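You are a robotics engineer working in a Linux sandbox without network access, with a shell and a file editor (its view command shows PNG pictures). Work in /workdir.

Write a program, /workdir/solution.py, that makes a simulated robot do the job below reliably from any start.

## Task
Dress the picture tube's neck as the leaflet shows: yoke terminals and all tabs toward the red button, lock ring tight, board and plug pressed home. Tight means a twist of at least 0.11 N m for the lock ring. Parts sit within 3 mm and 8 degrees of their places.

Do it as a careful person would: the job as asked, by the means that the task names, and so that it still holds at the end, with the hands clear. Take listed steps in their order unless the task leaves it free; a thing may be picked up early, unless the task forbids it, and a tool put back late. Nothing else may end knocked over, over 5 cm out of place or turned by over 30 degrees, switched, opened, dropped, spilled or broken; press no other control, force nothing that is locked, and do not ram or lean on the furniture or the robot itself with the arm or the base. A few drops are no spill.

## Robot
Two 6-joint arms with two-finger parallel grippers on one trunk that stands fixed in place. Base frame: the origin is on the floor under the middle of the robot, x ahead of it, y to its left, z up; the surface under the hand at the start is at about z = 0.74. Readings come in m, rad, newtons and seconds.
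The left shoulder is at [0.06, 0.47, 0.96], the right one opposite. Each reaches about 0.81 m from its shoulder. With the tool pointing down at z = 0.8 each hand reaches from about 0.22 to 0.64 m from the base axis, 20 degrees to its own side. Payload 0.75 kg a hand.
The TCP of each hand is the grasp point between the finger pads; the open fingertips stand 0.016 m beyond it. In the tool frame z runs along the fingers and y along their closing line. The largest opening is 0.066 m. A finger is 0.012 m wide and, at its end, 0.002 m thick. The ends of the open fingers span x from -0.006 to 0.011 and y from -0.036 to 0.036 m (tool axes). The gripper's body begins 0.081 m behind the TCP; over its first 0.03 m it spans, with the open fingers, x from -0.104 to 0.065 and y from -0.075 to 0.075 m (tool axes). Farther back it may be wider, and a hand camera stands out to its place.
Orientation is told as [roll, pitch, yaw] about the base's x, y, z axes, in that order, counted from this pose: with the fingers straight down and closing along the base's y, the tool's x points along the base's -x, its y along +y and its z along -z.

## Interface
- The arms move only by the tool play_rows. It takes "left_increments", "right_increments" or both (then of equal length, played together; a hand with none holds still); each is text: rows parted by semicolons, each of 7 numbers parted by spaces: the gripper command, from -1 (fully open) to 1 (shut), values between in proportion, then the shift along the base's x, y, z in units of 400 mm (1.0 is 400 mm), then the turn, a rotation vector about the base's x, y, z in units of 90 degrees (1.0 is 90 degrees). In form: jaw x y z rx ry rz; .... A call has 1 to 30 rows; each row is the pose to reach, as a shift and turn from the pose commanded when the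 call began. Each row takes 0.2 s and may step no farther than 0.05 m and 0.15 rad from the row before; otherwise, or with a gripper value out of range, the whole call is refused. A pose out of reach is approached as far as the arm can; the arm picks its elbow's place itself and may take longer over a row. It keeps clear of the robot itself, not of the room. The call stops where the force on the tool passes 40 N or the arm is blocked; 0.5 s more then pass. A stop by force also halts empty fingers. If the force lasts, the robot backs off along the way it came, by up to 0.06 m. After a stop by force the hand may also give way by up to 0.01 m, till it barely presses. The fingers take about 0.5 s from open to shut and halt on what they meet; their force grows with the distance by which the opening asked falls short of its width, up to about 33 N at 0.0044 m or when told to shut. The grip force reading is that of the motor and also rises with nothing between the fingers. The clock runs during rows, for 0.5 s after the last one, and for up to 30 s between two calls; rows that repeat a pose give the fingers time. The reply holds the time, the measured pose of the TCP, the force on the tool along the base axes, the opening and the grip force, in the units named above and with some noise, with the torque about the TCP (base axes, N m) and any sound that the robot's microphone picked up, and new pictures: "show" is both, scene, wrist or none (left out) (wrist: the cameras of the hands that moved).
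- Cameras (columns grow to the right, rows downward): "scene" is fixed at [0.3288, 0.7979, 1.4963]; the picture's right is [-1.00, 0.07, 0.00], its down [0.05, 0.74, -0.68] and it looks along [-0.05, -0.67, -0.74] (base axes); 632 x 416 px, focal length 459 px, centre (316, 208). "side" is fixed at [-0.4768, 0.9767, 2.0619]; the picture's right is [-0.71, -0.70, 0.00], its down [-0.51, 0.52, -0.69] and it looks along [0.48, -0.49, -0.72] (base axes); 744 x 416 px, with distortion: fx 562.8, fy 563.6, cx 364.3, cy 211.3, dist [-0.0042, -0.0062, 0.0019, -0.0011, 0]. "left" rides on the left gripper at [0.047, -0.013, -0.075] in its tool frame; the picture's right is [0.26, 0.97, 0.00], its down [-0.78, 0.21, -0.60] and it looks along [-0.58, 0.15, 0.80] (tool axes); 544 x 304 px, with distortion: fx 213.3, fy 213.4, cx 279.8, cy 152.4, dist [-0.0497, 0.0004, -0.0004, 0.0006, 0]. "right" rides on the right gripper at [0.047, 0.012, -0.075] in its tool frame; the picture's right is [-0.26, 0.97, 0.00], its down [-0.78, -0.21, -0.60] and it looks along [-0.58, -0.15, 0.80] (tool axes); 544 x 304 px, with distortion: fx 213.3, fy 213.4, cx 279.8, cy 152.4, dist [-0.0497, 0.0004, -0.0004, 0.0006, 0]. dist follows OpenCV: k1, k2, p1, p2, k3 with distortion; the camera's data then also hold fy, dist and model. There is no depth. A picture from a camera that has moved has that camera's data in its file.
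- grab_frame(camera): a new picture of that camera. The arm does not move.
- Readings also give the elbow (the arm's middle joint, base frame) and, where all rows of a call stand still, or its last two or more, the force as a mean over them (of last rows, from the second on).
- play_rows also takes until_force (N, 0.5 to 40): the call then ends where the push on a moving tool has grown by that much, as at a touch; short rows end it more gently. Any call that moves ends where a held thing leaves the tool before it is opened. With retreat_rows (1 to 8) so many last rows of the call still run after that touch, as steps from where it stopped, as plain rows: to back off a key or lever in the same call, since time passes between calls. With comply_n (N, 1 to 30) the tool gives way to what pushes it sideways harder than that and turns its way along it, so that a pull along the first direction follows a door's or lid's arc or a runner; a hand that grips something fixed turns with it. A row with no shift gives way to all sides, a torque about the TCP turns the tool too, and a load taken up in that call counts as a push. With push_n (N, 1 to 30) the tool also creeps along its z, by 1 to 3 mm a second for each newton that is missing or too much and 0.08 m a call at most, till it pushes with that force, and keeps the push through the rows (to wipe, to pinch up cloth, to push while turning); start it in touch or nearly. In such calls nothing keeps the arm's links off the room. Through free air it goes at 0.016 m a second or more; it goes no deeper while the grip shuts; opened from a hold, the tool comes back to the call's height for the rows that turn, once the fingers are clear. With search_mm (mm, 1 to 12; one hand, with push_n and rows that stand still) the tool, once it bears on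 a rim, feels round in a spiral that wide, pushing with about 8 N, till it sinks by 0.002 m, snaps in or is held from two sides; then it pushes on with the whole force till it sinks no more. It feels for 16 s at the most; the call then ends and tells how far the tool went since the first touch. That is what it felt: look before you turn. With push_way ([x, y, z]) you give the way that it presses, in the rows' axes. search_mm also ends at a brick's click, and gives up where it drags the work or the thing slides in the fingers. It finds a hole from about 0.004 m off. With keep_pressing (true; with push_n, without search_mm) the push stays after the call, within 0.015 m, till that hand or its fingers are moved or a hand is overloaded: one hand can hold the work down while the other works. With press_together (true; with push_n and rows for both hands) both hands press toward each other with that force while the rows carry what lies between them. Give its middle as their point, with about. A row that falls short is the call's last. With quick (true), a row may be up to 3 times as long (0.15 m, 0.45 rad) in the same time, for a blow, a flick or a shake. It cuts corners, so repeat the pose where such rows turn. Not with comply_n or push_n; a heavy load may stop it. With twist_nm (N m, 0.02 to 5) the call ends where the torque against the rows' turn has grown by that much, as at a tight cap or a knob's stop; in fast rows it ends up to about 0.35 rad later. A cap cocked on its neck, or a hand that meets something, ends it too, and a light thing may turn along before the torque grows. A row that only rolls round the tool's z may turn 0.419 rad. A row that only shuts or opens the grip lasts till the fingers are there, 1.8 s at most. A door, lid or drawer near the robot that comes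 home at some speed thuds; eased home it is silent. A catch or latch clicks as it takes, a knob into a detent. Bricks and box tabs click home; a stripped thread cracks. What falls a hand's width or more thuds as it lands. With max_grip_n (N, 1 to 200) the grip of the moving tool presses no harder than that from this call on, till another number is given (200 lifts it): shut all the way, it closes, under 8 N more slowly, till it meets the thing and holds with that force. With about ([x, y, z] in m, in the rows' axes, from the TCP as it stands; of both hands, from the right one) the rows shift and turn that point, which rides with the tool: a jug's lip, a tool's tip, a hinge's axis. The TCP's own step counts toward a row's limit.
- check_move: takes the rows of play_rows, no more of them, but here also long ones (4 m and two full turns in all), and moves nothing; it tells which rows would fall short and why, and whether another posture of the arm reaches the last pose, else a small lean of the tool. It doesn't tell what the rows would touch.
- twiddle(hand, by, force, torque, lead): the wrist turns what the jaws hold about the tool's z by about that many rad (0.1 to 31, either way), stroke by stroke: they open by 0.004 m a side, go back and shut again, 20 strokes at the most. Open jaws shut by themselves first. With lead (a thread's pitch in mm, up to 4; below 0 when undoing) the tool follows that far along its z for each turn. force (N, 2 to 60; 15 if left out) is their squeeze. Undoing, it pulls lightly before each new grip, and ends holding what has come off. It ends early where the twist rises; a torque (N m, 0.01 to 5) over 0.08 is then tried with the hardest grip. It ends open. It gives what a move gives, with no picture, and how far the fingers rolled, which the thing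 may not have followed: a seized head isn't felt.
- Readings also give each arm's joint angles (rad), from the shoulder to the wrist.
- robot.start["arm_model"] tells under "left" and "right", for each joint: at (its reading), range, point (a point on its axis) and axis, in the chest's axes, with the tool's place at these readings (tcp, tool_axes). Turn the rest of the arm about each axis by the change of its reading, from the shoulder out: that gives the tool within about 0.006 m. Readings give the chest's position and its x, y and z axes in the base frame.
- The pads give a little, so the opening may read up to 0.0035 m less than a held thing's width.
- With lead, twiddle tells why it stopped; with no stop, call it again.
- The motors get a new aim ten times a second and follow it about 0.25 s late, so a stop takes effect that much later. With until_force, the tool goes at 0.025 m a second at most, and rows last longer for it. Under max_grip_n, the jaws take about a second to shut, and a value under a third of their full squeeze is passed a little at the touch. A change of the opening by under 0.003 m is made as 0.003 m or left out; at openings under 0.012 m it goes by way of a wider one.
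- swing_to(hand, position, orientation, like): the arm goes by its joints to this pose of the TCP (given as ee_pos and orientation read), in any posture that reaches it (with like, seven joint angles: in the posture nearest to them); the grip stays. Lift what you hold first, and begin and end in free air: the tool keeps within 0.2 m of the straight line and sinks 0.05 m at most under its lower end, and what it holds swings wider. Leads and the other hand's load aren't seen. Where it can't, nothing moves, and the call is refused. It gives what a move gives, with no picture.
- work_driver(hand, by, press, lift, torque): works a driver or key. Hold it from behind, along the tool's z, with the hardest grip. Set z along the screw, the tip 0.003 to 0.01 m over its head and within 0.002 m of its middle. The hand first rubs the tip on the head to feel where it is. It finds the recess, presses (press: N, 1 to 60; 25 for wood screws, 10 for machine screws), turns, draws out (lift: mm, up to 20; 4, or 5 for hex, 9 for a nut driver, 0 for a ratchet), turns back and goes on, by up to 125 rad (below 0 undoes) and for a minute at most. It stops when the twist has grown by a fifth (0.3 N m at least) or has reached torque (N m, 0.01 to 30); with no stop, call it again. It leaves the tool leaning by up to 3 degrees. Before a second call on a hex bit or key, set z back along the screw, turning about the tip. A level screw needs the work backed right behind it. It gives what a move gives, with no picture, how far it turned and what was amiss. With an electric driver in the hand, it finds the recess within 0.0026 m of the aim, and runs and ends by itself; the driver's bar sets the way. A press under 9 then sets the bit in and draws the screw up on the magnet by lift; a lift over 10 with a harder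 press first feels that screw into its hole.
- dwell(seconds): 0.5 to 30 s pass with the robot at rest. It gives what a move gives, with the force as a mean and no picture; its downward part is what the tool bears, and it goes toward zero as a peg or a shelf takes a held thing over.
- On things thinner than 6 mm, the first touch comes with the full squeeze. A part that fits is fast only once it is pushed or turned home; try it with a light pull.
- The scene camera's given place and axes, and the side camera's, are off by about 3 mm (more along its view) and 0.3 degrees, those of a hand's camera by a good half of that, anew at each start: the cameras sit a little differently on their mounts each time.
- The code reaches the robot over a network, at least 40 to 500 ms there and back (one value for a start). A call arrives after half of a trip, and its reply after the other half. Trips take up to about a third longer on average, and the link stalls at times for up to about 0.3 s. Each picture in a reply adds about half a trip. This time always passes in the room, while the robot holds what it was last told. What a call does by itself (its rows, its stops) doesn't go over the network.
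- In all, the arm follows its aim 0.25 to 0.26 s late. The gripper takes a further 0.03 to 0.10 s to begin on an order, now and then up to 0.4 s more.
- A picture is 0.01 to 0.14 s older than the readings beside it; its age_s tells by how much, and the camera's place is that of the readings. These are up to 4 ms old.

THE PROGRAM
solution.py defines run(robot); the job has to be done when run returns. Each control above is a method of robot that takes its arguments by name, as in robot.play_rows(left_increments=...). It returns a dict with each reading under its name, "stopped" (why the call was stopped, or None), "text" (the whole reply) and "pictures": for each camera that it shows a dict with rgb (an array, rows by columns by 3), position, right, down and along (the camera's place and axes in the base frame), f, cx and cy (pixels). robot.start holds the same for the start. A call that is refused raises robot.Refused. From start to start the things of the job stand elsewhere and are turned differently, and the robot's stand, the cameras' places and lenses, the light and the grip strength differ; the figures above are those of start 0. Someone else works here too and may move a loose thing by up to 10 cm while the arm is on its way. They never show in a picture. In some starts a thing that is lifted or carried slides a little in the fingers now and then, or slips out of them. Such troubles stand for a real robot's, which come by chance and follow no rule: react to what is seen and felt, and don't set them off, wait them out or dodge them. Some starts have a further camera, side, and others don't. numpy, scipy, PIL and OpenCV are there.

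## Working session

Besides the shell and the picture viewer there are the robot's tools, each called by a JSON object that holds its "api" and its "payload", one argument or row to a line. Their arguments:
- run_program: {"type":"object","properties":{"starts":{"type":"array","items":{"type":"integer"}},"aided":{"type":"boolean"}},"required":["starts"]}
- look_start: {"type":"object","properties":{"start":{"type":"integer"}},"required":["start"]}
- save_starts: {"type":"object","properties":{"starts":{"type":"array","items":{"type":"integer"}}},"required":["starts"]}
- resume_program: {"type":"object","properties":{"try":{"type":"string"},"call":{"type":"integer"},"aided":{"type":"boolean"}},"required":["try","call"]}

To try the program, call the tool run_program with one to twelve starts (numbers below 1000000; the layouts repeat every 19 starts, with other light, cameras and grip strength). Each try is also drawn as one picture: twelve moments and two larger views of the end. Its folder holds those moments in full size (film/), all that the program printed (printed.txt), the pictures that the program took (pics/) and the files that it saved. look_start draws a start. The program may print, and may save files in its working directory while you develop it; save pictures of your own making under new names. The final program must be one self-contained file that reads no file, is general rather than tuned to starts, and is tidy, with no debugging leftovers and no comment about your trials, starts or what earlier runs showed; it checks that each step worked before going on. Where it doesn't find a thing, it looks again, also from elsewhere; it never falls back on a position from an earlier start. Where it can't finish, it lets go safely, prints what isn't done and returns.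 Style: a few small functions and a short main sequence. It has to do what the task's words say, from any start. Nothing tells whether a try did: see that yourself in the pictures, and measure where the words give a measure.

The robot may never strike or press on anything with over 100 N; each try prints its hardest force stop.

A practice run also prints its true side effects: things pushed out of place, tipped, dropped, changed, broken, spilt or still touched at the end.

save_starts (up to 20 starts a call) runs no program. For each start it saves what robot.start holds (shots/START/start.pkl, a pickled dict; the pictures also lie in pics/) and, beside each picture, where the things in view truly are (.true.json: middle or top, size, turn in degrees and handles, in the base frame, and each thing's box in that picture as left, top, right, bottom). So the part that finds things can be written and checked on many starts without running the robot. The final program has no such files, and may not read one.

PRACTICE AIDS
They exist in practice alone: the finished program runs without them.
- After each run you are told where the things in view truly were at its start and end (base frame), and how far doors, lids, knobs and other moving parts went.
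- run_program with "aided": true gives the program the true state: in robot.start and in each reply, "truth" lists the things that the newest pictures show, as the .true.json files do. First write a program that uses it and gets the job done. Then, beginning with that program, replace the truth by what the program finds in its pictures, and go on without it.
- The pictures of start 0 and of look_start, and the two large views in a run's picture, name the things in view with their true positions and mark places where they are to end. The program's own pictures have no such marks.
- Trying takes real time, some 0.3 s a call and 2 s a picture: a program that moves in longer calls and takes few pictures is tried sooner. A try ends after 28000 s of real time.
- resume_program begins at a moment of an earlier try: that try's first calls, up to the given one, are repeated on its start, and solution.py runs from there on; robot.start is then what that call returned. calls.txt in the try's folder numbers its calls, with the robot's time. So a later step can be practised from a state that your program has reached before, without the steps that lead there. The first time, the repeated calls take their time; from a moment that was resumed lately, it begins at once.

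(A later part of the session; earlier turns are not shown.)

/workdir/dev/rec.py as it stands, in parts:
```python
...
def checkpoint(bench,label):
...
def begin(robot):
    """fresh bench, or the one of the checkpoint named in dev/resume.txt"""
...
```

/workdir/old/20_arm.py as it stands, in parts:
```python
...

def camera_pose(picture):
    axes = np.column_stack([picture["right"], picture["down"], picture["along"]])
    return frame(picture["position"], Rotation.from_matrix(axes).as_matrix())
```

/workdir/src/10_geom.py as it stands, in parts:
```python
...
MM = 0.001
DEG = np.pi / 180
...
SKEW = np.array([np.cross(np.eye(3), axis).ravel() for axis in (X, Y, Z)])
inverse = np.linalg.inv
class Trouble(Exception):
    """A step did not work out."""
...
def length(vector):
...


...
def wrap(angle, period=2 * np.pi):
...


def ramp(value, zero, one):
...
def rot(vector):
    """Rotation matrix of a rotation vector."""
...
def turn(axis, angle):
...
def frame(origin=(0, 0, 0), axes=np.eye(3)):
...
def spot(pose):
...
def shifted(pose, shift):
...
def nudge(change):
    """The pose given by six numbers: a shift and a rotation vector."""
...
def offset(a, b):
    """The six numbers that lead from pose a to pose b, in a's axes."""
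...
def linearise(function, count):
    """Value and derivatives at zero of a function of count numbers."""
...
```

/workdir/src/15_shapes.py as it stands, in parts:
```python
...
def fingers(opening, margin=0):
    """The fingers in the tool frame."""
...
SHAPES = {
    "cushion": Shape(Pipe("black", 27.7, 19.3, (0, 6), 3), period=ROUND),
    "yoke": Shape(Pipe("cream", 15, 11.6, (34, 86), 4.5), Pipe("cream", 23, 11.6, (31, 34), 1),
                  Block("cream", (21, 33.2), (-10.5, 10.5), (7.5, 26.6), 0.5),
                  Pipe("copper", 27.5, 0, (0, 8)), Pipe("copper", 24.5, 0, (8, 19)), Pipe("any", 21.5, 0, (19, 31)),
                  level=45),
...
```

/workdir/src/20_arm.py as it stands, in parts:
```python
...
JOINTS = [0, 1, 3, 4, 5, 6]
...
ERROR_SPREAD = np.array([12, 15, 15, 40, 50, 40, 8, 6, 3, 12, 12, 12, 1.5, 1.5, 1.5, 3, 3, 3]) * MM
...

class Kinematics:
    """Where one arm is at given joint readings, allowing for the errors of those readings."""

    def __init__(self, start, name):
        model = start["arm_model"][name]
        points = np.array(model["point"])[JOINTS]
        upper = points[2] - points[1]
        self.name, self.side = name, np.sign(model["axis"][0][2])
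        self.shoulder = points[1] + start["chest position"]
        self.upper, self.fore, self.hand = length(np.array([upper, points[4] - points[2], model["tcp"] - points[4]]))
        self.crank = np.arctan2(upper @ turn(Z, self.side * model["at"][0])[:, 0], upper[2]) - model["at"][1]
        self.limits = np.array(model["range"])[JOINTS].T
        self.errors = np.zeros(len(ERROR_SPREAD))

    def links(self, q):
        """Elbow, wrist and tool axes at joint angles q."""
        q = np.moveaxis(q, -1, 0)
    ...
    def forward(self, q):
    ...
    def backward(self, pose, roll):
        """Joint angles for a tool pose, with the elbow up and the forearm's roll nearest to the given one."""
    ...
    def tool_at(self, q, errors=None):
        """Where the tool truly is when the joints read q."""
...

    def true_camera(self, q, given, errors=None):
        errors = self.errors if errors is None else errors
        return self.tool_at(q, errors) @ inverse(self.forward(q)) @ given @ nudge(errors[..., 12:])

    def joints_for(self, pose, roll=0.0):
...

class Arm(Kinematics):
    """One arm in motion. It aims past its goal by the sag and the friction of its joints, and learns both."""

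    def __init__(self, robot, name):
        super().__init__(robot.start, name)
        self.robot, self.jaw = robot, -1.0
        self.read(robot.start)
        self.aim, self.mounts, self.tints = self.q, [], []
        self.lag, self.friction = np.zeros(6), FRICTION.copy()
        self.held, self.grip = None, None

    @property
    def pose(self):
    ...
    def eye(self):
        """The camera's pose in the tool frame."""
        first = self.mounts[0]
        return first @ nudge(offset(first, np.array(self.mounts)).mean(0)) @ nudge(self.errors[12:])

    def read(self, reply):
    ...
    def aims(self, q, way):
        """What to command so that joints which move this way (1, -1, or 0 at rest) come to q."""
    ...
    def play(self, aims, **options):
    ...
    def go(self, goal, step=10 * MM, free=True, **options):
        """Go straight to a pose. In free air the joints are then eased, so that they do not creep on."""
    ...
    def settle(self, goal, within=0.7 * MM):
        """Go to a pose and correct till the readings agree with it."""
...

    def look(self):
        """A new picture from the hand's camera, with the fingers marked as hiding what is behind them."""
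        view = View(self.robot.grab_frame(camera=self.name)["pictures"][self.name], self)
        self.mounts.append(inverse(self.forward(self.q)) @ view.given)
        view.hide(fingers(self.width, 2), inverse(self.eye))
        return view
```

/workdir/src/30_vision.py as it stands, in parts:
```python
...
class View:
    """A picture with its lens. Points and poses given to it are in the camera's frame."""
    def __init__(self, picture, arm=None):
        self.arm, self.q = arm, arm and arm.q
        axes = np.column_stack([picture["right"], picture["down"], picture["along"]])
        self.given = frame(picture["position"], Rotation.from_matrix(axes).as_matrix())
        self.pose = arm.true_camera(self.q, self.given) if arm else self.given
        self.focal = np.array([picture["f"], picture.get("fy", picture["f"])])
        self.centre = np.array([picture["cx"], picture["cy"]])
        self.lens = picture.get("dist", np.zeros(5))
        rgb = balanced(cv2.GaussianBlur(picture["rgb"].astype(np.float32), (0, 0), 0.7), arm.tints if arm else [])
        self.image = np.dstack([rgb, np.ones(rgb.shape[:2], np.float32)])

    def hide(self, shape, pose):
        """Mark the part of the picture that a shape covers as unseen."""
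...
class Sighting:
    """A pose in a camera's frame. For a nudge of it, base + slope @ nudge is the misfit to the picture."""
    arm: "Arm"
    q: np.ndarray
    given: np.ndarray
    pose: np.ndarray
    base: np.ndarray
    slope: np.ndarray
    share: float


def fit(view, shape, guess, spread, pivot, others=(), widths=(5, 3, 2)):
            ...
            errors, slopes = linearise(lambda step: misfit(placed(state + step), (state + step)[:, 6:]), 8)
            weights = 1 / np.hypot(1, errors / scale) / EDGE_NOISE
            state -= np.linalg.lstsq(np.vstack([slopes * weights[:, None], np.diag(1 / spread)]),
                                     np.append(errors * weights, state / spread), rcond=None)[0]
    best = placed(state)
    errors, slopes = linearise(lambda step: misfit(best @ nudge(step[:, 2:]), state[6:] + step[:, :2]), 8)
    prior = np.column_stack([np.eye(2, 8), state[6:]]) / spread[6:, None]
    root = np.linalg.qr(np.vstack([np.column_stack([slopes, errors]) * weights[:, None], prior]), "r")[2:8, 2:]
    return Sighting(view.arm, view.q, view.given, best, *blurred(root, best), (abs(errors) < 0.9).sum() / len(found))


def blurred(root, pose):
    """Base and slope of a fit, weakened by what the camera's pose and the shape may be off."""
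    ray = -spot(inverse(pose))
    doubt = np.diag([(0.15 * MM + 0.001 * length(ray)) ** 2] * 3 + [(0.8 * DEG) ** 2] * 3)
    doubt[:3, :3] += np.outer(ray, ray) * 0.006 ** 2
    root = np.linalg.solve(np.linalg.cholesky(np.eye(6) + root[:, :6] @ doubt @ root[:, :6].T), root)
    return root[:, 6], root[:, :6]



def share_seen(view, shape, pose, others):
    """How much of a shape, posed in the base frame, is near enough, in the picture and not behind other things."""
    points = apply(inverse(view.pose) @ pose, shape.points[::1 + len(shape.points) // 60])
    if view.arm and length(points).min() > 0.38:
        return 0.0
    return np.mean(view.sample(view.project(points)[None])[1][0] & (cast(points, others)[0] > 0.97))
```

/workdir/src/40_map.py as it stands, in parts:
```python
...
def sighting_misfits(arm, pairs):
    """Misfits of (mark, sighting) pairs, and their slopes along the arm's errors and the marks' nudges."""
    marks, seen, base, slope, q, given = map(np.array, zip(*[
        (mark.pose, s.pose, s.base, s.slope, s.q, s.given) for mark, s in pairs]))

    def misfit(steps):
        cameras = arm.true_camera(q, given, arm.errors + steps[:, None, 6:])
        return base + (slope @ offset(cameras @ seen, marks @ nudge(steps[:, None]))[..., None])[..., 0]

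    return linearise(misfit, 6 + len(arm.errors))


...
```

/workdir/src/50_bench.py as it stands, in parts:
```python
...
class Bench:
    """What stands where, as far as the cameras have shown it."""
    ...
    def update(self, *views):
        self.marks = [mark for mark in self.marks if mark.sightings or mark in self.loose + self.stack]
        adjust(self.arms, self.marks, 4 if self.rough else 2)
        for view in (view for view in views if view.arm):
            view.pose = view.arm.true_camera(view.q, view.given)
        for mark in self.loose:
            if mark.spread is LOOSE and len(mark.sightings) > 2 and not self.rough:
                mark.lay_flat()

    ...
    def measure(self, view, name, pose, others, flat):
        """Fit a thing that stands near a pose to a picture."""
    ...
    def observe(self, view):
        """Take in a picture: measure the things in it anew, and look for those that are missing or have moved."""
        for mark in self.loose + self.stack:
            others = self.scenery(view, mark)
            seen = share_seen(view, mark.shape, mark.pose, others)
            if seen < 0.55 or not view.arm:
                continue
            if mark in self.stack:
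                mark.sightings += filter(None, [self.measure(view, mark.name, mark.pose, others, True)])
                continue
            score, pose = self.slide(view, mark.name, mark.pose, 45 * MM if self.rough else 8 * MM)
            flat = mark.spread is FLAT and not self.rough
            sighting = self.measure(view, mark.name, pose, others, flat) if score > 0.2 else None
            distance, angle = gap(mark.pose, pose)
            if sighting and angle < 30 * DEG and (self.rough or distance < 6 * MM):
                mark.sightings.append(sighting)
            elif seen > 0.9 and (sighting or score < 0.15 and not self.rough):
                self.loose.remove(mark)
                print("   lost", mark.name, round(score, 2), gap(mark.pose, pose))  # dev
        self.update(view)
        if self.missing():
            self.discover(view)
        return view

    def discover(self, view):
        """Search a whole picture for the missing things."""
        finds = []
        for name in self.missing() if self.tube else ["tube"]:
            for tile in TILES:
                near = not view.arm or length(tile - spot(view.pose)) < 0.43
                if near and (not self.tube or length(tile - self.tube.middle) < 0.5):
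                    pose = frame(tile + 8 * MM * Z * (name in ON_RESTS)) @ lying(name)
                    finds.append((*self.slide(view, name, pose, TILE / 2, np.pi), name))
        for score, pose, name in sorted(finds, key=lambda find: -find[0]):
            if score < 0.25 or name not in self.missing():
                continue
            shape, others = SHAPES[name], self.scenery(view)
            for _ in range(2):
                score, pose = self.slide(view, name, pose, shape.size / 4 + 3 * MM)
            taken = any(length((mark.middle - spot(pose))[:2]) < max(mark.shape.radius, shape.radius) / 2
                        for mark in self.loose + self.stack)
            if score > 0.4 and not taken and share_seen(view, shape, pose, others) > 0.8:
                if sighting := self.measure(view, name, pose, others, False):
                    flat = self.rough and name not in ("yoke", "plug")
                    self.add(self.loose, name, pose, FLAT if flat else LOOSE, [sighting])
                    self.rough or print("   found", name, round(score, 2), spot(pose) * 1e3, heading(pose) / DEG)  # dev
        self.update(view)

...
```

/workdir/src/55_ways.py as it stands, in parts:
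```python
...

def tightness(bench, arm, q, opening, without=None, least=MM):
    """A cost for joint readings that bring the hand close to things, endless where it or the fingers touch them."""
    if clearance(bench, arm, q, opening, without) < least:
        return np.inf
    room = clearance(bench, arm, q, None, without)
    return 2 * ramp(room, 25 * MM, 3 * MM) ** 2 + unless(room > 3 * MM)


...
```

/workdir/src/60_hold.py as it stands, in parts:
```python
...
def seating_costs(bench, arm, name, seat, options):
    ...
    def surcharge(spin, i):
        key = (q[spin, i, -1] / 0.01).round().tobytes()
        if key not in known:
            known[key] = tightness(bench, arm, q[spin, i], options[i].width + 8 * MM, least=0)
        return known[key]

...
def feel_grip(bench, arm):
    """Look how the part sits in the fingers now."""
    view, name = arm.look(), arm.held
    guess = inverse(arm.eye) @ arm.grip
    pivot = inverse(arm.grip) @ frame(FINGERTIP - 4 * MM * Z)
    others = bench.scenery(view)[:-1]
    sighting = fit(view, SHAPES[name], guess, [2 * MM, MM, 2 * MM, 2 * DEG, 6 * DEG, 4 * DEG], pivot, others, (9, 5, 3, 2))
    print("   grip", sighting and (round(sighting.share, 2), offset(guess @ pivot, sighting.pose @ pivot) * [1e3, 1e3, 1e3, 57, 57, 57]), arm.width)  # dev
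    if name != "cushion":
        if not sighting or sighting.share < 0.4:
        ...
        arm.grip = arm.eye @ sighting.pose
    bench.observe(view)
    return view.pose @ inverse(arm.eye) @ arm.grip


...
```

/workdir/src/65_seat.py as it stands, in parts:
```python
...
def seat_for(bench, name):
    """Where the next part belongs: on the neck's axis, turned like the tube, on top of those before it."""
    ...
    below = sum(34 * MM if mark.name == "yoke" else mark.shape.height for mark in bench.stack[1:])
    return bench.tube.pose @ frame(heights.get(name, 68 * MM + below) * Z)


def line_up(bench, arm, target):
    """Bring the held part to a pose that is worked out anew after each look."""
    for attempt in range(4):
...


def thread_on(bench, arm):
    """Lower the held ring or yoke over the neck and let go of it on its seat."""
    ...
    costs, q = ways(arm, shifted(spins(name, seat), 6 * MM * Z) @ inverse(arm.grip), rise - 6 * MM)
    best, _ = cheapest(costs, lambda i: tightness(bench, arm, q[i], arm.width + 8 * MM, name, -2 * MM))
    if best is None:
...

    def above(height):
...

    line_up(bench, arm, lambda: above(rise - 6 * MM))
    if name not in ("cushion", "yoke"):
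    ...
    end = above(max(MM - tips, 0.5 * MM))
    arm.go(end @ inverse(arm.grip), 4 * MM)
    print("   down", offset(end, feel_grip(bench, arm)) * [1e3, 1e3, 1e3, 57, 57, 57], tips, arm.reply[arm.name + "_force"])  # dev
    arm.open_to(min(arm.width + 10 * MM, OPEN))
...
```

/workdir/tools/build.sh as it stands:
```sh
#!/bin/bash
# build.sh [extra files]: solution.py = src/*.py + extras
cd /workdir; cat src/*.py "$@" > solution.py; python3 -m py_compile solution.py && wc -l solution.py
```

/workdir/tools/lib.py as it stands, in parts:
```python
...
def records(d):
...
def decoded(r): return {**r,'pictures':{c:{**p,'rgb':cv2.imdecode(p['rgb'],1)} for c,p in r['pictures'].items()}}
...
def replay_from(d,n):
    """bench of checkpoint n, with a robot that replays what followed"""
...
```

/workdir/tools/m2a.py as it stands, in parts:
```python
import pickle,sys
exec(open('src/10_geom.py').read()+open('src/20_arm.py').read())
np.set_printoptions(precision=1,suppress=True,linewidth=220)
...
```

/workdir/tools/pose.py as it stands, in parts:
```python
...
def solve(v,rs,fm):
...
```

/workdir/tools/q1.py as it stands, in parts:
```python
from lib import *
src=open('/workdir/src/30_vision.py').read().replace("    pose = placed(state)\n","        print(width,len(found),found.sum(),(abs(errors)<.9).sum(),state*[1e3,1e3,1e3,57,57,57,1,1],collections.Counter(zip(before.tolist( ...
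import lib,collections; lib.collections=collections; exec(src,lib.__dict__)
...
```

```bash
cd /workdir/tools; python3 - <<'E'
from lib import *
for ds in (('014_start4','015_start4'),('014_start0',),('013_start0',),('011_start6',),('011_start12',)):
  for name in('left','right'):
    D=[]
    for d in ds:
        R=records(d); 
        if d==ds[0]: K=Kinematics(R[0][2],name)
        for i,(n,k,r) in enumerate(R):
            if 'left_joint angles' in r: last=r
            if n=='grab_frame' and k['camera']==name:
                p=r['pictures'][name]; q=np.array(last[name+'_joint angles'])[JOINTS]
                D.append((K.forward(q),frame(p['position'],np.column_stack([p['right'],p['down'],p['along']]))))
    F,G=np.array(D).transpose(1,0,2,3); M0=inverse(F[0])@G[0]
    e,J=linearise(lambda s:offset(G,shifted(frame(spot(F),rot(s[:,None,9:12])@F[:,:3,:3])@M0@nudge(s[:,None,:6]),s[:,None,6:9])),12)
    for cols in (6,9,12):
        x=np.linalg.lstsq(J.reshape(-1,12)[:,:cols],-e.ravel(),rcond=None)[0]; res=e+J[...,:cols]@x
        if cols!=6: print(ds[0],name,len(D),cols,spot(M0@nudge(x[:6]))*1e3,x[6:]*1e3,'res',res.std(0)*1e3)
E
```

```text
014_start4 left 44 9 [ 47.14 -12.57 -75.43] [ 0.98 -0.28  0.29] res [0.23 0.27 0.3  1.67 1.47 2.1 ]
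014_start4 left 44 12 [ 47.12 -12.6  -75.46] [ 1.08 -0.28  0.28  0.1  -2.   -0.54] res [0.23 0.27 0.29 1.01 1.3  1.62]
014_start4 right 11 9 [ 46.96  12.71 -74.69] [ 0.6  -0.73  1.07] res [0.4  0.26 0.38 1.39 1.35 1.58]
014_start4 right 11 12 [ 46.9   12.78 -74.75] [ 0.68 -0.69  1.08  0.9  -1.63  1.29] res [0.42 0.28 0.38 1.41 0.93 1.38]
014_start0 left 22 9 [ 47.1  -12.43 -75.41] [-0.25  1.08  0.15] res [0.19 0.41 0.39 2.14 2.29 2.76]
014_start0 left 22 12 [ 47.13 -12.5  -75.32] [-0.35  1.2   0.19  2.28  2.14 -1.36] res [0.18 0.38 0.37 1.66 1.35 1.78]
014_start0 right 11 9 [ 47.03  12.48 -75.01] [0.11 0.48 0.32] res [0.23 0.36 0.37 2.23 2.15 1.18]
014_start0 right 11 12 [ 47.03  12.47 -75.01] [-0.03  0.66  0.3   2.49  2.05  0.04] res [0.23 0.4  0.4  1.25 0.88 1.  ]
013_start0 left 15 9 [ 47.12 -12.48 -75.35] [-0.21  1.1   0.21] res [0.37 0.63 0.4  2.25 3.   2.53]
013_start0 left 15 12 [ 47.13 -12.67 -75.26] [-0.28  1.24  0.24  2.36  1.75 -3.17] res [0.36 0.61 0.39 2.01 2.11 1.97]
013_start0 right 11 9 [ 46.82  12.6  -74.2 ] [0.36 0.28 1.2 ] res [0.26 0.45 0.48 2.43 2.06 1.95]
013_start0 right 11 12 [ 46.77  12.68 -74.22] [0.26 0.46 1.19 2.54 1.12 2.54] res [0.26 0.43 0.53 2.04 0.92 1.27]
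011_start6 left 8 9 [ 46.82 -12.6  -74.88] [-0.79 -0.78  0.51] res [0.24 0.19 0.27 1.88 0.97 2.2 ]
011_start6 left 8 12 [ 46.84 -12.55 -74.86] [-0.84 -0.75  0.51  0.49  0.72  1.44] res [0.23 0.19 0.27 1.75 0.78 2.3 ]
011_start6 right 8 9 [ 46.96  12.38 -75.67] [-0.42 -0.02 -0.34] res [0.23 0.33 0.28 1.68 1.13 2.05]
011_start6 right 8 12 [ 46.95  12.39 -75.69] [-0.48  0.14 -0.36  2.03  0.73  0.39] res [0.23 0.34 0.31 0.91 0.99 2.01]
011_start12 left 8 9 [ 47.16 -12.38 -75.6 ] [-0.56  0.49 -0.01] res [0.39 0.31 0.29 1.06 0.9  1.8 ]
011_start12 left 8 12 [ 47.13 -12.44 -75.59] [-0.6   0.51 -0.    0.15  0.46 -1.83] res [0.4  0.31 0.28 1.06 0.82 1.77]
011_start12 right 8 9 [ 47.27  12.68 -75.65] [ 0.17  0.4  -0.17] res [0.25 0.19 0.25 0.49 0.73 1.43]
011_start12 right 8 12 [ 47.26  12.7  -75.66] [ 0.15  0.45 -0.18  0.63  0.17  0.54] res [0.25 0.19 0.26 0.55 0.67 1.35]
```

```bash
cd /workdir
python3 - <<'E'
p='src/20_arm.py'; s=open(p).read()
s=s.replace('''    def true_camera(self, q, given, errors=None):
        errors = self.errors if errors is None else errors
        return self.tool_at(q, errors) @ inverse(self.forward(q)) @ given @ nudge(errors[..., 12:])
''','''    def camera_at(self, q, errors=None):
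        errors = self.errors if errors is None else errors
        return self.tool_at(q, errors) @ self.mount @ nudge(errors[..., 12:])
''')
s=s.replace('''        self.errors = np.zeros(len(ERROR_SPREAD))
''','''        self.errors = np.zeros(len(ERROR_SPREAD))
        tool = self.forward(np.array(start[name + "_joint angles"])[JOINTS])
        self.mount = inverse(tool) @ camera_pose(start["pictures"][name])
''')
s=s.replace("self.aim, self.mounts, self.tints","self.aim, self.looks, self.tints")
s=s.replace('''        first = self.mounts[0]
        return first @ nudge(offset(first, np.array(self.mounts)).mean(0)) @ nudge(self.errors[12:])
''','''        return self.mount @ nudge(self.errors[12:])
''')
a=s.index("    def look(self)")
s=s[:a]+'''    def refine(self, given):
        """Sharpen the joint readings with a camera pose, which is free of their steps but has a bias of its own."""
        def tools(bias):
            true = frame(spot(cameras) + bias[:, None, :3], rot(bias[:, None, 3:6]) @ cameras[:, :3, :3])
            return true @ inverse(self.mount @ nudge(bias[:, None, 6:]))

        self.looks.append((self.forward(self.q), given))
        read, cameras = np.array(self.looks).swapaxes(0, 1)
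        errors, slopes = linearise(lambda bias: offset(read, tools(bias)) * [5, 5, 5, 1, 1, 1], 12)
        bias = -np.linalg.lstsq(np.vstack([slopes.reshape(-1, 12), 0.7 * np.eye(6, 12)]),
                                np.append(errors, np.zeros(6)), rcond=None)[0]
        self.q = self.q + wrap(self.backward(tools(bias[None])[0, -1], self.q[3]) - self.q)
        self.mount = self.mount @ nudge(bias[6:])

    def look(self):
        """A new picture from the hand's camera, with the fingers marked as hiding what is behind them."""
        picture = self.robot.grab_frame(camera=self.name)["pictures"][self.name]
        self.refine(camera_pose(picture))
        view = View(picture, self)
        view.hide(fingers(self.width, 2), inverse(self.eye))
        return view
'''
s=s.replace("\n\n\n\nclass Arm","\n\n\nclass Arm")
s=s.replace('''class Kinematics:''','''def camera_pose(picture):
    axes = np.column_stack([picture["right"], picture["down"], picture["along"]])
    return frame(picture["position"], Rotation.from_matrix(axes).as_matrix())


class Kinematics:''')
open(p,'w').write(s)
p='src/30_vision.py'; s=open(p).read()
a=s.index('        axes = np.column_stack([picture["right"]'); b=s.index("        self.focal =")
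s=s[:a]+"        self.pose = arm.camera_at(self.q) if arm else camera_pose(picture)\n"+s[b:]
s=s.replace("    given: np.ndarray\n","").replace("view.q, view.given,","view.q,")
open(p,'w').write(s)
p='src/40_map.py'; s=open(p).read()
s=s.replace("slope, q, given = map(np.array, zip(*[\n        (mark.pose, s.pose, s.base, s.slope, s.q, s.given) for mark, s in pairs]))","slope, q = map(np.array, zip(*[(mark.pose, s.pose, s.base, s.slope, s.q) for mark, s in pairs]))")
s=s.replace("arm.true_camera(q, given, ","arm.camera_at(q, ")
open(p,'w').write(s)
p='src/50_bench.py'; s=open(p).read()
s=s.replace("view.arm.true_camera(view.q, view.given)","view.arm.camera_at(view.q)")
open(p,'w').write(s)
E
cd tools; cat > q2.py <<'E'
from lib import *
def all_views(ds):
    """arms and views (with opening) of recorded runs"""
    class Stub: pass
    R=[x for d in ds for x in records(d)]; rob=Stub(); rob.start=decoded(R[0][2]); b=Bench(rob); V=[]
    for i,(n,k,r) in enumerate(R):
        if 'left_joint angles' in r:
            for a in b.arms: a.read(r)
        if n=='grab_frame' and k['camera']!='scene':
            a=b.arms[k['camera']=='right']; rob.grab_frame=lambda camera: decoded(r); q=a.q; v=a.look(); v.n=i; v.dq=a.q-q; V.append(v)
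    return b,V
if __name__=='__main__':
    b,V=all_views(['014_start4','015_start4'])
    for v in V[::4]: print(v.n,v.arm.name,v.dq*1e3)
    for a in b.arms: print(spot(a.mount)*1e3)
E
python3 q2.py
```

```text
5 left [-0. -0.  0. -0.  0. -0.]
13 left [-0.07 -0.32  0.56 -0.21 -0.23 -0.48]
22 right [-0.  0.  0. -0. -0. -0.]
30 right [-0.77 -1.95  0.2   0.81  1.13 -0.5 ]
39 left [-0.49 -0.61  1.56 -2.69 -0.66  1.98]
49 right [ 0.21 -3.15  5.18  1.82 -2.2  -1.55]
67 left [-0.07 -0.84 -1.15  0.04  1.41  2.72]
90 left [ 1.08 -0.43 -0.17 -0.45 -0.09  1.06]
110 left [ 0.18 -0.49 -0.68  0.61  0.67 -0.44]
124 left [-0.15  0.11 -0.14  0.04 -0.25 -0.13]
134 left [-0.83  0.1   1.01  1.17 -1.98 -1.47]
152 left [-0.59  1.18  0.17 -1.03 -0.11  1.24]
159 left [ 0. -0.  0. -0.  0.  0.]
175 left [-0.11  0.13 -0.16 -0.32 -0.08 -0.03]
[ 47.14 -12.55 -75.4 ]
[ 46.94  12.76 -74.54]
```

```bash
cd /workdir; python3 - <<'E'
p='src/30_vision.py'; s=open(p).read()
s=s.replace("*blurred(root, best),","*blurred(root, best, points.mean(0)),")
a=s.index("def blurred("); b=s.index("def share_seen(")
s=s[:a]+'''def blurred(root, pose, middle):
    """Base and slope of a fit, weakened by what the camera's pose and the shape round the middle may be off."""
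    ray = middle - spot(inverse(pose))
    doubt = np.diag([(0.15 * MM + 0.001 * length(ray)) ** 2] * 3 + [(0.8 * DEG) ** 2] * 3)
    doubt[:3, :3] += np.outer(ray, ray) * 0.008 ** 2
    slope = np.hstack([root[:, :3], root[:, 3:6] + root[:, :3] @ (middle @ SKEW).reshape(3, 3)])
    root = np.linalg.solve(np.linalg.cholesky(np.eye(6) + slope @ doubt @ slope.T), root)
    return root[:, 6], root[:, :6]


'''+s[b:]
open(p,'w').write(s)
p='src/50_bench.py'; s=open(p).read()
s=s.replace('''            if seen < 0.55 or not view.arm:
                continue
            if mark in self.stack:
                mark.sightings += filter(None, [self.measure(view, mark.name, mark.pose, others, True)])
                continue
''','''            if view.arm and mark in self.stack and length(spot(view.pose) - mark.middle) < 0.4:
                mark.sightings += filter(None, [self.measure(view, mark.name, mark.pose, others, True)])
            if seen < 0.55 or not view.arm or mark in self.stack:
                continue
''')
s=s.replace('''    def discover(self, view):''','''    def stack_shift(self, view):
        """How far beside its mapped place the tube with its parts stands, going by this picture alone."""
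        slopes, errors = [np.diag(1 / np.array([1.2, 1.2, 0.8])) / MM], [np.zeros(3)]
        for mark in self.stack:
            for s in (s for s in mark.sightings if s.q is view.q):
                errors.append(s.base + s.slope @ offset(view.pose @ s.pose, mark.pose))
                slopes.append(s.slope[:, :3] @ mark.pose[:3, :3].T)
                print("      ", mark.name, round(s.share, 2), errors[-1] @ errors[-1])  # dev
        return -np.linalg.lstsq(np.vstack(slopes), np.concatenate(errors), rcond=None)[0]

    def discover(self, view):''')
open(p,'w').write(s)
p='src/55_ways.py'; s=open(p).read()
s=s.replace("without=None, least=MM):","without=None, least=MM, roomy=25 * MM):").replace("ramp(room, 25 * MM, 3 * MM)","ramp(room, roomy, 3 * MM)")
open(p,'w').write(s)
p='src/60_hold.py'; s=open(p).read()
s=s.replace("8 * MM, least=0)","8 * MM, None, 0, 14 * MM)")
s=s.replace('''    bench.observe(view)
    return view.pose @ inverse(arm.eye) @ arm.grip''','''    return bench.observe(view)''')
open(p,'w').write(s)
p='src/65_seat.py'; s=open(p).read()
s=s.replace("68 * MM + below","70 * MM + below").replace("name, -2 * MM))","name, -2 * MM, 14 * MM))")
a=s.index("def line_up("); b=s.index("def thread_on(")
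s=s[:a]+'''def line_up(bench, arm, target, within=0.7 * MM):
    """Bring the held part to a pose by the tube, looking at both. Tells how far the tube is from its mapped place."""
    shift = np.zeros(3)
    for attempt in range(4):
        arm.settle(shifted(target(), shift) @ inverse(arm.grip), within)
        shift = bench.stack_shift(feel_grip(bench, arm))
        miss = offset(shifted(target(), shift), arm.pose @ arm.grip)
        print("   miss", miss * [1e3, 1e3, 1e3, 57, 57, 57], "shift", shift * 1e3)  # dev
        if length(miss[:2]) < within * (1 + attempt / 3) and abs(miss[2]) < 1.5 * MM and length(miss[3:]) < 2 * DEG:
            break
    return shift


'''+s[b:]
a=s.index("    line_up(bench, arm, lambda: above(rise"); b=s.index("    tips = ")
s=s[:a]+'''    shift = line_up(bench, arm, lambda: above(rise - 6 * MM), 1.5 * MM)
    if name not in ("cushion", "yoke"):
        mouth = bench.stack[2].pose[2, 3] + SHAPES["yoke"].height - seat[2, 3]
        experiment(bench, arm, above, mouth)  # dev
'''+s[b:]
s=s.replace("arm.go(end @ inverse","arm.go(shifted(end, shift) @ inverse").replace('offset(end, feel_grip(bench, arm))','offset(end, arm.pose @ arm.grip)')
open(p,'w').write(s)
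E
cat > dev/x1.py <<'E'

def experiment(bench,arm,above,mouth):
    checkpoint(bench,'mouth'); raise Trouble('stop here')
E
tools/build.sh dev/rec.py dev/x1.py dev/r1.py
```

```text
1348 solution.py
```

{"api": "run_program", "payload": {
  "starts": [0,4]
}}

```text
start 0: the program crashed; ended at 247 s after 136 calls; force stops 0; side effects: pt ring1 is still touched; picture: runs/016_start0/film.png
truly, at the start (base frame, m): rubber cushion middle [0.335, 0.31, 0.759], turned -90.0 degrees; deflection yoke middle [0.467, 0.372, 0.791], turned -158.0 degrees; magnet ring middle [0.415, -0.16, 0.758], turned -90.0 degrees; magnet ring middle [0.34, 0.39, 0.758], turned 90.0 degrees; spacer ring middle [0.42, 0.465, 0.757], turned -90.0 degrees; magnet ring middle [0.33, -0.085, 0.758], turned -90.0 degrees; magnet ring middle [0.33, 0.465, 0.758], turned -90.0 degrees; spacer ring middle [0.335, -0.01, 0.757], turned -90.0 degrees; magnet ring middle [0.34, -0.16, 0.758], turned 90.0 degrees; magnet ring middle [0.415, -0.085, 0.758], turned -90.0 degrees; lock ring middle [0.436, 0.011, 0.754], turned -136.0 degrees; neck board middle [0.505, -0.03, 0.76], turned -90.0 degrees; spark gap plug middle [0.378, -0.146, 0.754], turned 138.0 degrees; picture tube middle [0.425, 0.15, 0.841], turned -90.0 degrees; tube job board middle [0.49, 0.15, 0.752], turned -90.0 degrees; tube leaflet middle [0.651, 0.15, 0.881], turned -90.0 degrees
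truly, at the end (base frame, m): rubber cushion middle [0.426, 0.15, 0.821], turned -165.0 degrees; deflection yoke middle [0.423, 0.15, 0.867], turned -89.0 degrees; magnet ring middle [0.415, -0.16, 0.758], turned -90.0 degrees; magnet ring middle [0.42, 0.149, 0.941], turned -90.0 degrees; spacer ring middle [0.42, 0.465, 0.757], turned -90.0 degrees; magnet ring middle [0.33, -0.085, 0.758], turned -90.0 degrees; magnet ring middle [0.33, 0.465, 0.758], turned -90.0 degrees; spacer ring middle [0.335, -0.01, 0.757], turned -90.0 degrees; magnet ring middle [0.34, -0.16, 0.758], turned 90.0 degrees; magnet ring middle [0.415, -0.085, 0.758], turned -90.0 degrees; lock ring middle [0.436, 0.011, 0.754], turned -136.0 degrees; neck board middle [0.505, -0.03, 0.76], turned -90.0 degrees; spark gap plug middle [0.378, -0.146, 0.754], turned 138.0 degrees; picture tube middle [0.425, 0.15, 0.841], turned -90.0 degrees; tube job board middle [0.49, 0.15, 0.752], turned -90.0 degrees; tube leaflet middle [0.651, 0.15, 0.881], turned -90.0 degrees
ean 8.00000000048857 True [ 0.29  0.48  1.71 -0.15  1.05  2.26] 27.54775569 142.5
   mark [-0.32 -0.49  1.68 -0.93 -0.06  0.35] True 0.9838709677419355
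   mark [-0.38  0.2   0.15 -0.02 -0.07 -0.17] True 0.9645390070921985
   width 0.0288 0.03 32.6
   grip (np.float64(0.96), array([ 3.36, -1.49, -3.38, -1.68, -4.35,  0.69])) 0.0288
   grip (np.float64(0.97), array([ 0.19,  0.36, -0.7 ,  0.75,  0.23,  0.16])) 0.0288
   grip (np.float64(0.99), array([-0.08,  0.14, -0.15,  0.03,  0.01,  0.13])) 0.0288
       tube 0.59 30.134175166568983
   miss [ 2.56  0.99  0.53 -0.07 -0.07 -0.26] shift [ 1.96  0.96 -0.64]
   grip (np.float64(0.99), array([-0.14, -0.05,  0.17, -0.12,  0.2 , -0.03])) 0.0288
   miss [-1.1  -0.99 -0.4   0.11  0.15 -0.06] shift [-0. -0. -0.]
   down [-2.83  1.06  3.3   0.21  0.46  0.14] 0.06192599388244367 [-1.7, 1.5, -3.3]
   seated [-0.02  0.   -0.23  1.95  3.11  3.54] [np.float64(0.5177304964539007)]
== checkpoint 111 red ring cpu 32
red ring left cost 0.016572643060262158 lean 8.00000000048857 True [ 0.25  0.33  2.26  0.08  0.68 -2.77] 35.689606492 200.9
   mark [ 0.27 -0.19 -0.44  0.22  1.41  0.11] True 0.9301075268817204
   mark [ 0.31 -0.14 -0.16  0.06  0.02  0.02] True 0.9278846153846154
   width 0.0449 0.0454 32.9
   grip (np.float64(0.81), array([ 0.5 ,  0.13, -0.26,  0.86,  1.35, -0.31])) 0.0449
   grip (np.float64(0.86), array([ 0.56, -0.08, -0.39, -0.05,  1.06,  0.31])) 0.0449
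   grip (np.float64(0.82), array([-0.06,  0.06,  0.02, -0.04, -0.  , -0.75])) 0.0449
       cushion 0.62 1.0936995233328834
       yoke 0.86 7.232953452117027
   miss [-0.3   0.85 -0.98  0.24 -0.13  0.67] shift [-0.07  0.06  0.64]
== checkpoint 136 mouth cpu 38
Traceback (most recent call last):
  File "solution.py", line 1348, in run
    checkpoint(bench,name); fit_part(bench,name)
                            ~~~~~~~~^^^^^^^^^^^^
  File "solution.py", line 1295, in fit_part
    thread_on(bench, arm)
    ~~~~~~~~~^^^^^^^^^^^^
  File "solution.py", line 1269, in thread_on
    experiment(bench, arm, above, mouth)  # dev
    ~~~~~~~~~~^^^^^^^^^^^^^^^^^^^^^^^^^^
  File "solution.py", line 1337, in experiment
    checkpoint(bench,'mouth'); raise Trouble('stop here')
                               ^^^^^^^^^^^^^^^^^^^^^^^^^^
<run_path>.Trouble: stop here

start 4: the program crashed; ended at 215 s after 130 calls; force stops 0; side effects: pt ring1 is still touched; picture: runs/016_start4/film.png
truly, at the start (base frame, m): rubber cushion middle [0.285, 0.36, 0.759], turned -90.0 degrees; deflection yoke middle [0.426, 0.416, 0.791], turned 31.0 degrees; magnet ring middle [0.365, -0.11, 0.758], turned -90.0 degrees; magnet ring middle [0.29, 0.44, 0.758], turned 90.0 degrees; spacer ring middle [0.37, 0.515, 0.757], turned -90.0 degrees; magnet ring middle [0.28, -0.035, 0.758], turned -90.0 degrees; magnet ring middle [0.28, 0.515, 0.758], turned -90.0 degrees; spacer ring middle [0.285, 0.04, 0.757], turned -90.0 degrees; magnet ring middle [0.29, -0.11, 0.758], turned 90.0 degrees; magnet ring middle [0.365, -0.035, 0.758], turned -90.0 degrees; lock ring middle [0.37, 0.04, 0.754], turned -90.0 degrees; neck board middle [0.437, 0.005, 0.76], turned 132.0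 degrees; spark gap plug middle [0.38, -0.143, 0.754], turned -82.0 degrees; picture tube middle [0.375, 0.2, 0.841], turned -90.0 degrees; tube job board middle [0.44, 0.2, 0.752], turned -90.0 degrees; tube leaflet middle [0.601, 0.2, 0.881], turned -90.0 degrees
truly, at the end (base frame, m): rubber cushion middle [0.375, 0.2, 0.821], turned 130.0 degrees; deflection yoke middle [0.373, 0.201, 0.867], turned -90.0 degrees; magnet ring middle [0.365, -0.11, 0.758], turned -90.0 degrees; magnet ring middle [0.371, 0.2, 0.941], turned -89.0 degrees; spacer ring middle [0.37, 0.515, 0.757], turned -90.0 degrees; magnet ring middle [0.28, -0.035, 0.758], turned -90.0 degrees; magnet ring middle [0.28, 0.515, 0.758], turned -90.0 degrees; spacer ring middle [0.285, 0.04, 0.757], turned -90.0 degrees; magnet ring middle [0.29, -0.11, 0.758], turned 90.0 degrees; magnet ring middle [0.365, -0.035, 0.758], turned -90.0 degrees; lock ring middle [0.37, 0.04, 0.754], turned -90.0 degrees; neck board middle [0.437, 0.005, 0.76], turned 132.0 degrees; spark gap plug middle [0.38, -0.143, 0.754], turned -82.0 degrees; picture tube middle [0.375, 0.2, 0.841], turned -90.0 degrees; tube job board middle [0.44, 0.2, 0.752], turned -90.0 degrees; tube leaflet middle [0.601, 0.2, 0.881], turned -90.0 degrees
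81 yoke cpu 24
yoke left cost 0.0004938271604938274 lean 8.00000000048857 True [ 0.1   0.25  2.08  0.13  0.72 -1.06] 25.590455635 126.8
   mark [ 0.18 -0.17  2.77  0.79 -0.19 -0.28] True 0.984
   mark [ 0.51 -0.4   0.16  0.04 -0.04  0.02] True 0.9577464788732394
   width 0.0288 0.03 29.2
   grip (np.float64(0.9), array([ 1.96, -1.06, -3.09, -1.18, -4.15,  0.15])) 0.0288
   grip (np.float64(0.97), array([ 0.16,  0.05, -0.41,  0.13, -0.38,  0.02])) 0.0288
   grip (np.float64(0.98), array([-0.16, -0.04, -0.08, -0.1 ,  0.12, -0.02])) 0.0288
       tube 0.73 25.954867251314884
   miss [ 0.9   2.19  1.47  0.12  0.11 -0.01] shift [ 1.4   1.22 -0.57]
   grip (np.float64(0.98), array([ 0.13, -0.  , -0.31, -0.02, -0.3 ,  0.01])) 0.0288
       tube 0.72 22.939004492808632
   miss [-0.31  0.42  1.26  0.25 -0.25  0.05] shift [ 1.16  1.13 -0.61]
   down [-3.12  0.17  3.48  0.36  0.74 -0.11] 0.06156052771492149 [0.7, -2.2, -1.8]
   seated [ 0.  0.  0. -0. -0.  0.] []
== checkpoint 111 red ring cpu 32
red ring left cost 0.026202968001776482 lean 16.000000000227573 True [ 0.27  0.28  2.41 -0.24  0.7   2.76] 36.302469056 181.5
   mark [-0.04  0.33 -0.34 -0.03 -0.39 -0.1 ] True 0.8777777777777778
   mark [-0.01  0.29 -0.03 -0.01 -0.07 -0.15] True 0.8269230769230769
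   width 0.045 0.0454 29.5
   grip (np.float64(0.73), array([-0.04,  0.32, -0.  , -1.06,  1.7 , -0.85])) 0.045
   grip (np.float64(0.74), array([ 0.41, -0.08, -0.02,  0.27,  0.2 ,  0.79])) 0.045
   grip (np.float64(0.76), array([-0.08,  0.02, -0.12, -0.55,  0.23, -0.48])) 0.045
       yoke 0.89 0.3728918543627658
   miss [-0.16 -0.77 -0.63 -0.74  0.13  0.8 ] shift [ 0.02 -0.06  0.04]
== checkpoint 130 mouth cpu 41
Traceback (most recent call last):
  File "solution.py", line 1348, in run
    checkpoint(bench,name); fit_part(bench,name)
                            ~~~~~~~~^^^^^^^^^^^^
  File "solution.py", line 1295, in fit_part
    thread_on(bench, arm)
    ~~~~~~~~~^^^^^^^^^^^^
  File "solution.py", line 1269, in thread_on
    experiment(bench, arm, above, mouth)  # dev
    ~~~~~~~~~~^^^^^^^^^^^^^^^^^^^^^^^^^^
  File "solution.py", line 1337, in experiment
    checkpoint(bench,'mouth'); raise Trouble('stop here')
                               ^^^^^^^^^^^^^^^^^^^^^^^^^^
<run_path>.Trouble: stop here
```

```bash
cd /workdir; cat > dev/x2.py <<'E'

def experiment(*a): pass
def run(robot):
    bench,_=begin(robot); arm=bench.arms[0]; name=arm.held
    seat=seat_for(bench,name); mouth=bench.stack[2].pose[2,3]+SHAPES['yoke'].height-seat[2,3]
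    for dx,dy in ((0,0),(2.5,0),(0,2.5),(-2.5,0),(0,-2.5)):
        print('---- offset',dx,dy)
        t=lambda h=3: shifted(seat_for(bench,name),[dx*MM,dy*MM,mouth+h*MM])
        shift=line_up(bench,arm,t,1*MM)
        c=arm.reply['clock']
        arm.play([arm.aim]*2,push_n=2,push_way=[0,0,-1],search_mm=4)
        print('   after',offset(t(0),arm.pose@arm.grip)*[1e3,1e3,1e3,57,57,57],arm.reply['left_force'],arm.reply['clock']-c)
        arm.aim=arm.aims(arm.q,0)
        try: feel_grip(bench,arm)
        except Trouble as e: print(e)
        p=arm.pose; arm.go(shifted(p,(t(8)[2,3]-(p@arm.grip)[2,3])*Z),4*MM)
        print('   lifted',offset(t(8),arm.pose@arm.grip)*[1e3,1e3,1e3,57,57,57],arm.reply['left_force'])
E
sed -i 's/^    print("   grip"/    VERBOSE and print("   grip"/' src/60_hold.py; sed -i 's/^                print("      ", mark.name/                VERBOSE and print("      ", mark.name/' src/50_bench.py; echo "VERBOSE=True" >> dev/rec.py
tools/build.sh dev/rec.py dev/x2.py; echo "016_start4 130" > dev/resume.txt
```

```text
1352 solution.py
```

{"api": "resume_program", "payload": {
  "try": "016_start4",
  "call": 130
}}

```text
start 4: the program ran to its end; ended at 354 s after 68 calls; force stops 0; side effects: pt ring1 is still touched; picture: runs/017_start4/film.png
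truly, at the start (base frame, m): rubber cushion middle [0.285, 0.36, 0.759], turned -90.0 degrees; deflection yoke middle [0.426, 0.416, 0.791], turned 31.0 degrees; magnet ring middle [0.365, -0.11, 0.758], turned -90.0 degrees; magnet ring middle [0.29, 0.44, 0.758], turned 90.0 degrees; spacer ring middle [0.37, 0.515, 0.757], turned -90.0 degrees; magnet ring middle [0.28, -0.035, 0.758], turned -90.0 degrees; magnet ring middle [0.28, 0.515, 0.758], turned -90.0 degrees; spacer ring middle [0.285, 0.04, 0.757], turned -90.0 degrees; magnet ring middle [0.29, -0.11, 0.758], turned 90.0 degrees; magnet ring middle [0.365, -0.035, 0.758], turned -90.0 degrees; lock ring middle [0.37, 0.04, 0.754], turned -90.0 degrees; neck board middle [0.437, 0.005, 0.76], turned 132.0 degrees; spark gap plug middle [0.38, -0.143, 0.754], turned -82.0 degrees; picture tube middle [0.375, 0.2, 0.841], turned -90.0 degrees; tube job board middle [0.44, 0.2, 0.752], turned -90.0 degrees; tube leaflet middle [0.601, 0.2, 0.881], turned -90.0 degrees
truly, at the end (base frame, m): rubber cushion middle [0.375, 0.199, 0.821], turned 129.0 degrees; deflection yoke middle [0.372, 0.2, 0.867], turned -92.0 degrees; magnet ring middle [0.365, -0.11, 0.758], turned -90.0 degrees; magnet ring middle [0.366, 0.201, 0.92], turned -92.0 degrees; spacer ring middle [0.37, 0.515, 0.757], turned -90.0 degrees; magnet ring middle [0.28, -0.035, 0.758], turned -90.0 degrees; magnet ring middle [0.28, 0.515, 0.758], turned -90.0 degrees; spacer ring middle [0.285, 0.04, 0.757], turned -90.0 degrees; magnet ring middle [0.29, -0.11, 0.758], turned 90.0 degrees; magnet ring middle [0.365, -0.035, 0.758], turned -90.0 degrees; lock ring middle [0.37, 0.04, 0.754], turned -90.0 degrees; neck board middle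 [0.437, 0.005, 0.76], turned 132.0 degrees; spark gap plug middle [0.38, -0.143, 0.754], turned -82.0 degrees; picture tube middle [0.375, 0.2, 0.841], turned -90.0 degrees; tube job board middle [0.44, 0.2, 0.752], turned -90.0 degrees; tube leaflet middle [0.601, 0.2, 0.881], turned -90.0 degrees
.78 0.18879548179787653
   miss [ 1.74 -0.01  1.06 -2.8  -2.72 -2.1 ] shift [0.01 0.43 0.07]
   grip (np.float64(0.7), array([-0.01,  0.14,  0.04, -0.3 ,  0.03, -0.37])) 0.045
       yoke 0.75 3.8301802740347703
   miss [-0.96 -1.5   0.5  -0.35  0.01  0.55] shift [-0.2   0.37 -0.14]
   grip (np.float64(0.75), array([ 0.19, -0.17, -0.4 ,  0.37,  0.19,  0.42])) 0.045
       yoke 0.73 0.7420149897643689
   miss [ 1.31  0.52  1.16  0.43 -0.42 -0.52] shift [-0.    0.25  0.01]
  [174] text: the left tool went since the first touch: [-0.0004, -0.0011, -0.0422]
   after [ -0.37   1.19 -47.85   0.82   0.47  -0.32] [-2.4, 2.9, 6.7] 11.300000000000011
   grip (np.float64(0.73), array([-0.57,  0.08,  1.44, -0.03, -2.02, -0.37])) 0.045
   lifted [ 1.34  0.01 -7.63  1.89  0.93 -0.3 ] [0.1, -0.7, -1.9]
---- offset -2.5 0
   grip (np.float64(0.72), array([ 0.37, -0.2 , -0.92,  0.41,  2.18,  0.37])) 0.045
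       tube 0.69 7.444249943713942
       yoke 0.74 0.7213441379974865
   miss [ 0.07 -0.02  0.62 -1.43 -1.58 -0.51] shift [-0.32  0.23  0.04]
   grip (np.float64(0.72), array([-0.12,  0.1 ,  0.03, -0.35, -0.25,  0.03])) 0.045
       tube 0.65 9.285805561258101
       yoke 0.69 3.1300934532720945
   miss [ 0.05 -0.31 -0.31 -0.17  0.4  -0.01] shift [-0.2   0.32 -0.05]
  [183] STOP play_rows stopped in row 2 (left hand): it sank and bears again, or is held from two sides; the commanded pose is now the measured one
  [183] text: the left tool went since the first touch: [0.0004, 0.0003, -0.0411]
   after [ -2.49   0.   -47.68   0.08   1.12   0.07] [-0.7, -0.8, 0.3] 10.699999999999989
   grip (np.float64(0.83), array([-0.27,  0.42,  1.39, -0.4 , -4.89, -1.26])) 0.045
   lifted [-2.97  0.28  0.63  4.17  4.29  1.41] [3.1, -2.5, -1.1]
---- offset 0 -2.5
   grip (np.float64(0.76), array([-0.2 , -0.27, -0.8 ,  0.18,  4.46,  0.46])) 0.045
       tube 0.58 7.470979951041103
       yoke 0.76 2.882841825684761
   miss [ 0.59 -0.83  0.44 -3.65 -3.01 -0.33] shift [-0.2   0.06  0.04]
   grip (np.float64(0.85), array([-0.28,  0.07,  0.52, -0.49, -0.92, -0.56])) 0.045
       yoke 0.73 5.9409461961458865
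   miss [-0.8  -0.63 -0.47  0.57  0.83  1.08] shift [ 0.54 -0.22  0.35]
  [196] text: the left tool went since the first touch: [-0.0024, 0.0027, -0.0434]
   after [ -0.03  -1.   -47.48   1.55   1.72   1.31] [-2.5, 2.9, 9.4] 16.80000000000001
   grip (np.float64(0.89), array([ 0.24, -0.22,  1.31,  0.53, 10.74, -0.41])) 0.045
   lifted [ 3.78 -2.84 -6.08 -6.62 -6.7   1.08] [2.2, -0.4, -1.6]
```

```bash
cd /workdir; head -32 runs/017_start4/printed.txt | grep -v "^       "; cd tools; python3 - <<'E'
from lib import *
R=records('017_start4')
for i,(n,k,r) in enumerate(R):
    if 'search_mm' in k: print(i,r['text'][-420:].replace('\n',' | ')[-300:],r['stopped'])
E
```

```text
---- offset 0 0
   grip (np.float64(0.72), array([ 0.01, -0.06, -0.05,  0.68, -0.33,  1.58])) 0.045
   miss [ 0.01  0.6  -0.76  0.19  0.16 -1.6 ] shift [ 0.01  0.21 -0.04]
  [134] STOP play_rows stopped in row 2 (left hand): it sank and bears again, or is held from two sides; the commanded pose is now the measured one
  [134] text: the left tool went since the first touch: [-0.0003, 0.0002, -0.0034]
   after [-2.44  2.39 -6.41  0.47  0.51 -1.57] [0.2, -0.8, 3.1] 10.300000000000011
   grip (np.float64(0.79), array([ 0.32,  0.52,  1.58, -1.09,  9.73, -2.99])) 0.045
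   lifted [-2.82  2.17 -1.96 -6.64 -6.45  1.29] [1.3, -2.7, -1.3]
---- offset 2.5 0
   grip (np.float64(0.69), array([ 0.47, -0.3 , -1.96,  0.79,  4.04,  0.89])) 0.045
   miss [ 1.13 -0.86  1.47 -2.84 -3.24 -1.15] shift [-0.54  0.3   0.39]
   grip (np.float64(0.84), array([-0.67,  0.23,  0.8 , -1.44, -1.26, -1.09])) 0.045
   miss [-0.27  0.63 -0.69  0.15  1.46  1.4 ] shift [-0.43  0.72  0.31]
   grip (np.float64(0.73), array([ 0.29, -0.15, -0.59,  0.9 ,  0.85,  1.2 ])) 0.045
   miss [ 2.22 -0.55  1.9  -0.47 -0.77 -1.7 ] shift [-0.07  0.22 -0.17]
   grip (np.float64(0.81), array([-0.21,  0.08,  0.59, -0.02, -0.89, -1.15])) 0.045
   miss [ 0.52  1.86 -0.38  1.16  0.12  1.03] shift [-0.01  0.25  0.01]
  [157] STOP play_rows stopped in row 2 (left hand): it sank and bears again, or is held from two sides; the commanded pose is now the measured one
  [157] text: the left tool went since the first touch: [0.0, -0.0001, -0.0056]
   after [-0.98  2.43 -4.9   1.62  0.54  1.1 ] [0.6, -0.9, 3.8] 4.099999999999966
   grip (np.float64(0.83), array([ 0.22,  0.23,  0.69, -0.78, -0.16, -0.42])) 0.045
   lifted [-0.92  2.68 -0.35  1.23  0.88  1.85] [0.7, -1.0, -1.2]
4 l went since the first touch: [-0.0003, 0.0002, -0.0034] | chest position: [-0.0001, 0.0001, 0.9599] | chest axes: [[1.0, 0.0, 0.0001], [0.0, 1.0, 0.0], [-0.0001, 0.0, 1.0]] | stopped in row 2 (left hand): it sank and bears again, or is held from two sides; the commanded pose is now the measured one stopped in row 2 (left hand): it sank and bears again, or is held from two sides; the commanded pose is now the measured one
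27 nt since the first touch: [0.0, -0.0001, -0.0056] | chest position: [-0.0001, 0.0002, 0.9599] | chest axes: [[1.0, 0.0, 0.0001], [0.0, 1.0, -0.0001], [-0.0001, 0.0001, 1.0]] | stopped in row 2 (left hand): it sank and bears again, or is held from two sides; the commanded pose is now the measured one stopped in row 2 (left hand): it sank and bears again, or is held from two sides; the commanded pose is now the measured one
44  0.0] | right_elbow: [0.0002, -0.464, 1.2601] | left joints allow a turn about the tool's z of: [2.443, -3.665] | the left tool went since the first touch: [-0.0004, -0.0011, -0.0422] | chest position: [-0.0001, 0.0001, 0.9599] | chest axes: [[1.0, 0.0, 0.0001], [0.0, 1.0, 0.0], [-0.0001, 0.0, 1.0]] None
53 he left tool went since the first touch: [0.0004, 0.0003, -0.0411] | chest position: [-0.0, 0.0001, 0.9599] | chest axes: [[1.0, 0.0, 0.0], [0.0, 1.0, 0.0], [0.0, 0.0, 1.0]] | stopped in row 2 (left hand): it sank and bears again, or is held from two sides; the commanded pose is now the measured one stopped in row 2 (left hand): it sank and bears again, or is held from two sides; the commanded pose is now the measured one
66 | right_elbow: [0.0002, -0.464, 1.2601] | left joints allow a turn about the tool's z of: [2.618, -3.491] | the left tool went since the first touch: [-0.0024, 0.0027, -0.0434] | chest position: [-0.0001, 0.0001, 0.9599] | chest axes: [[1.0, 0.0, 0.0001], [0.0, 1.0, -0.0001], [-0.0001, 0.0001, 1.0]] None
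```

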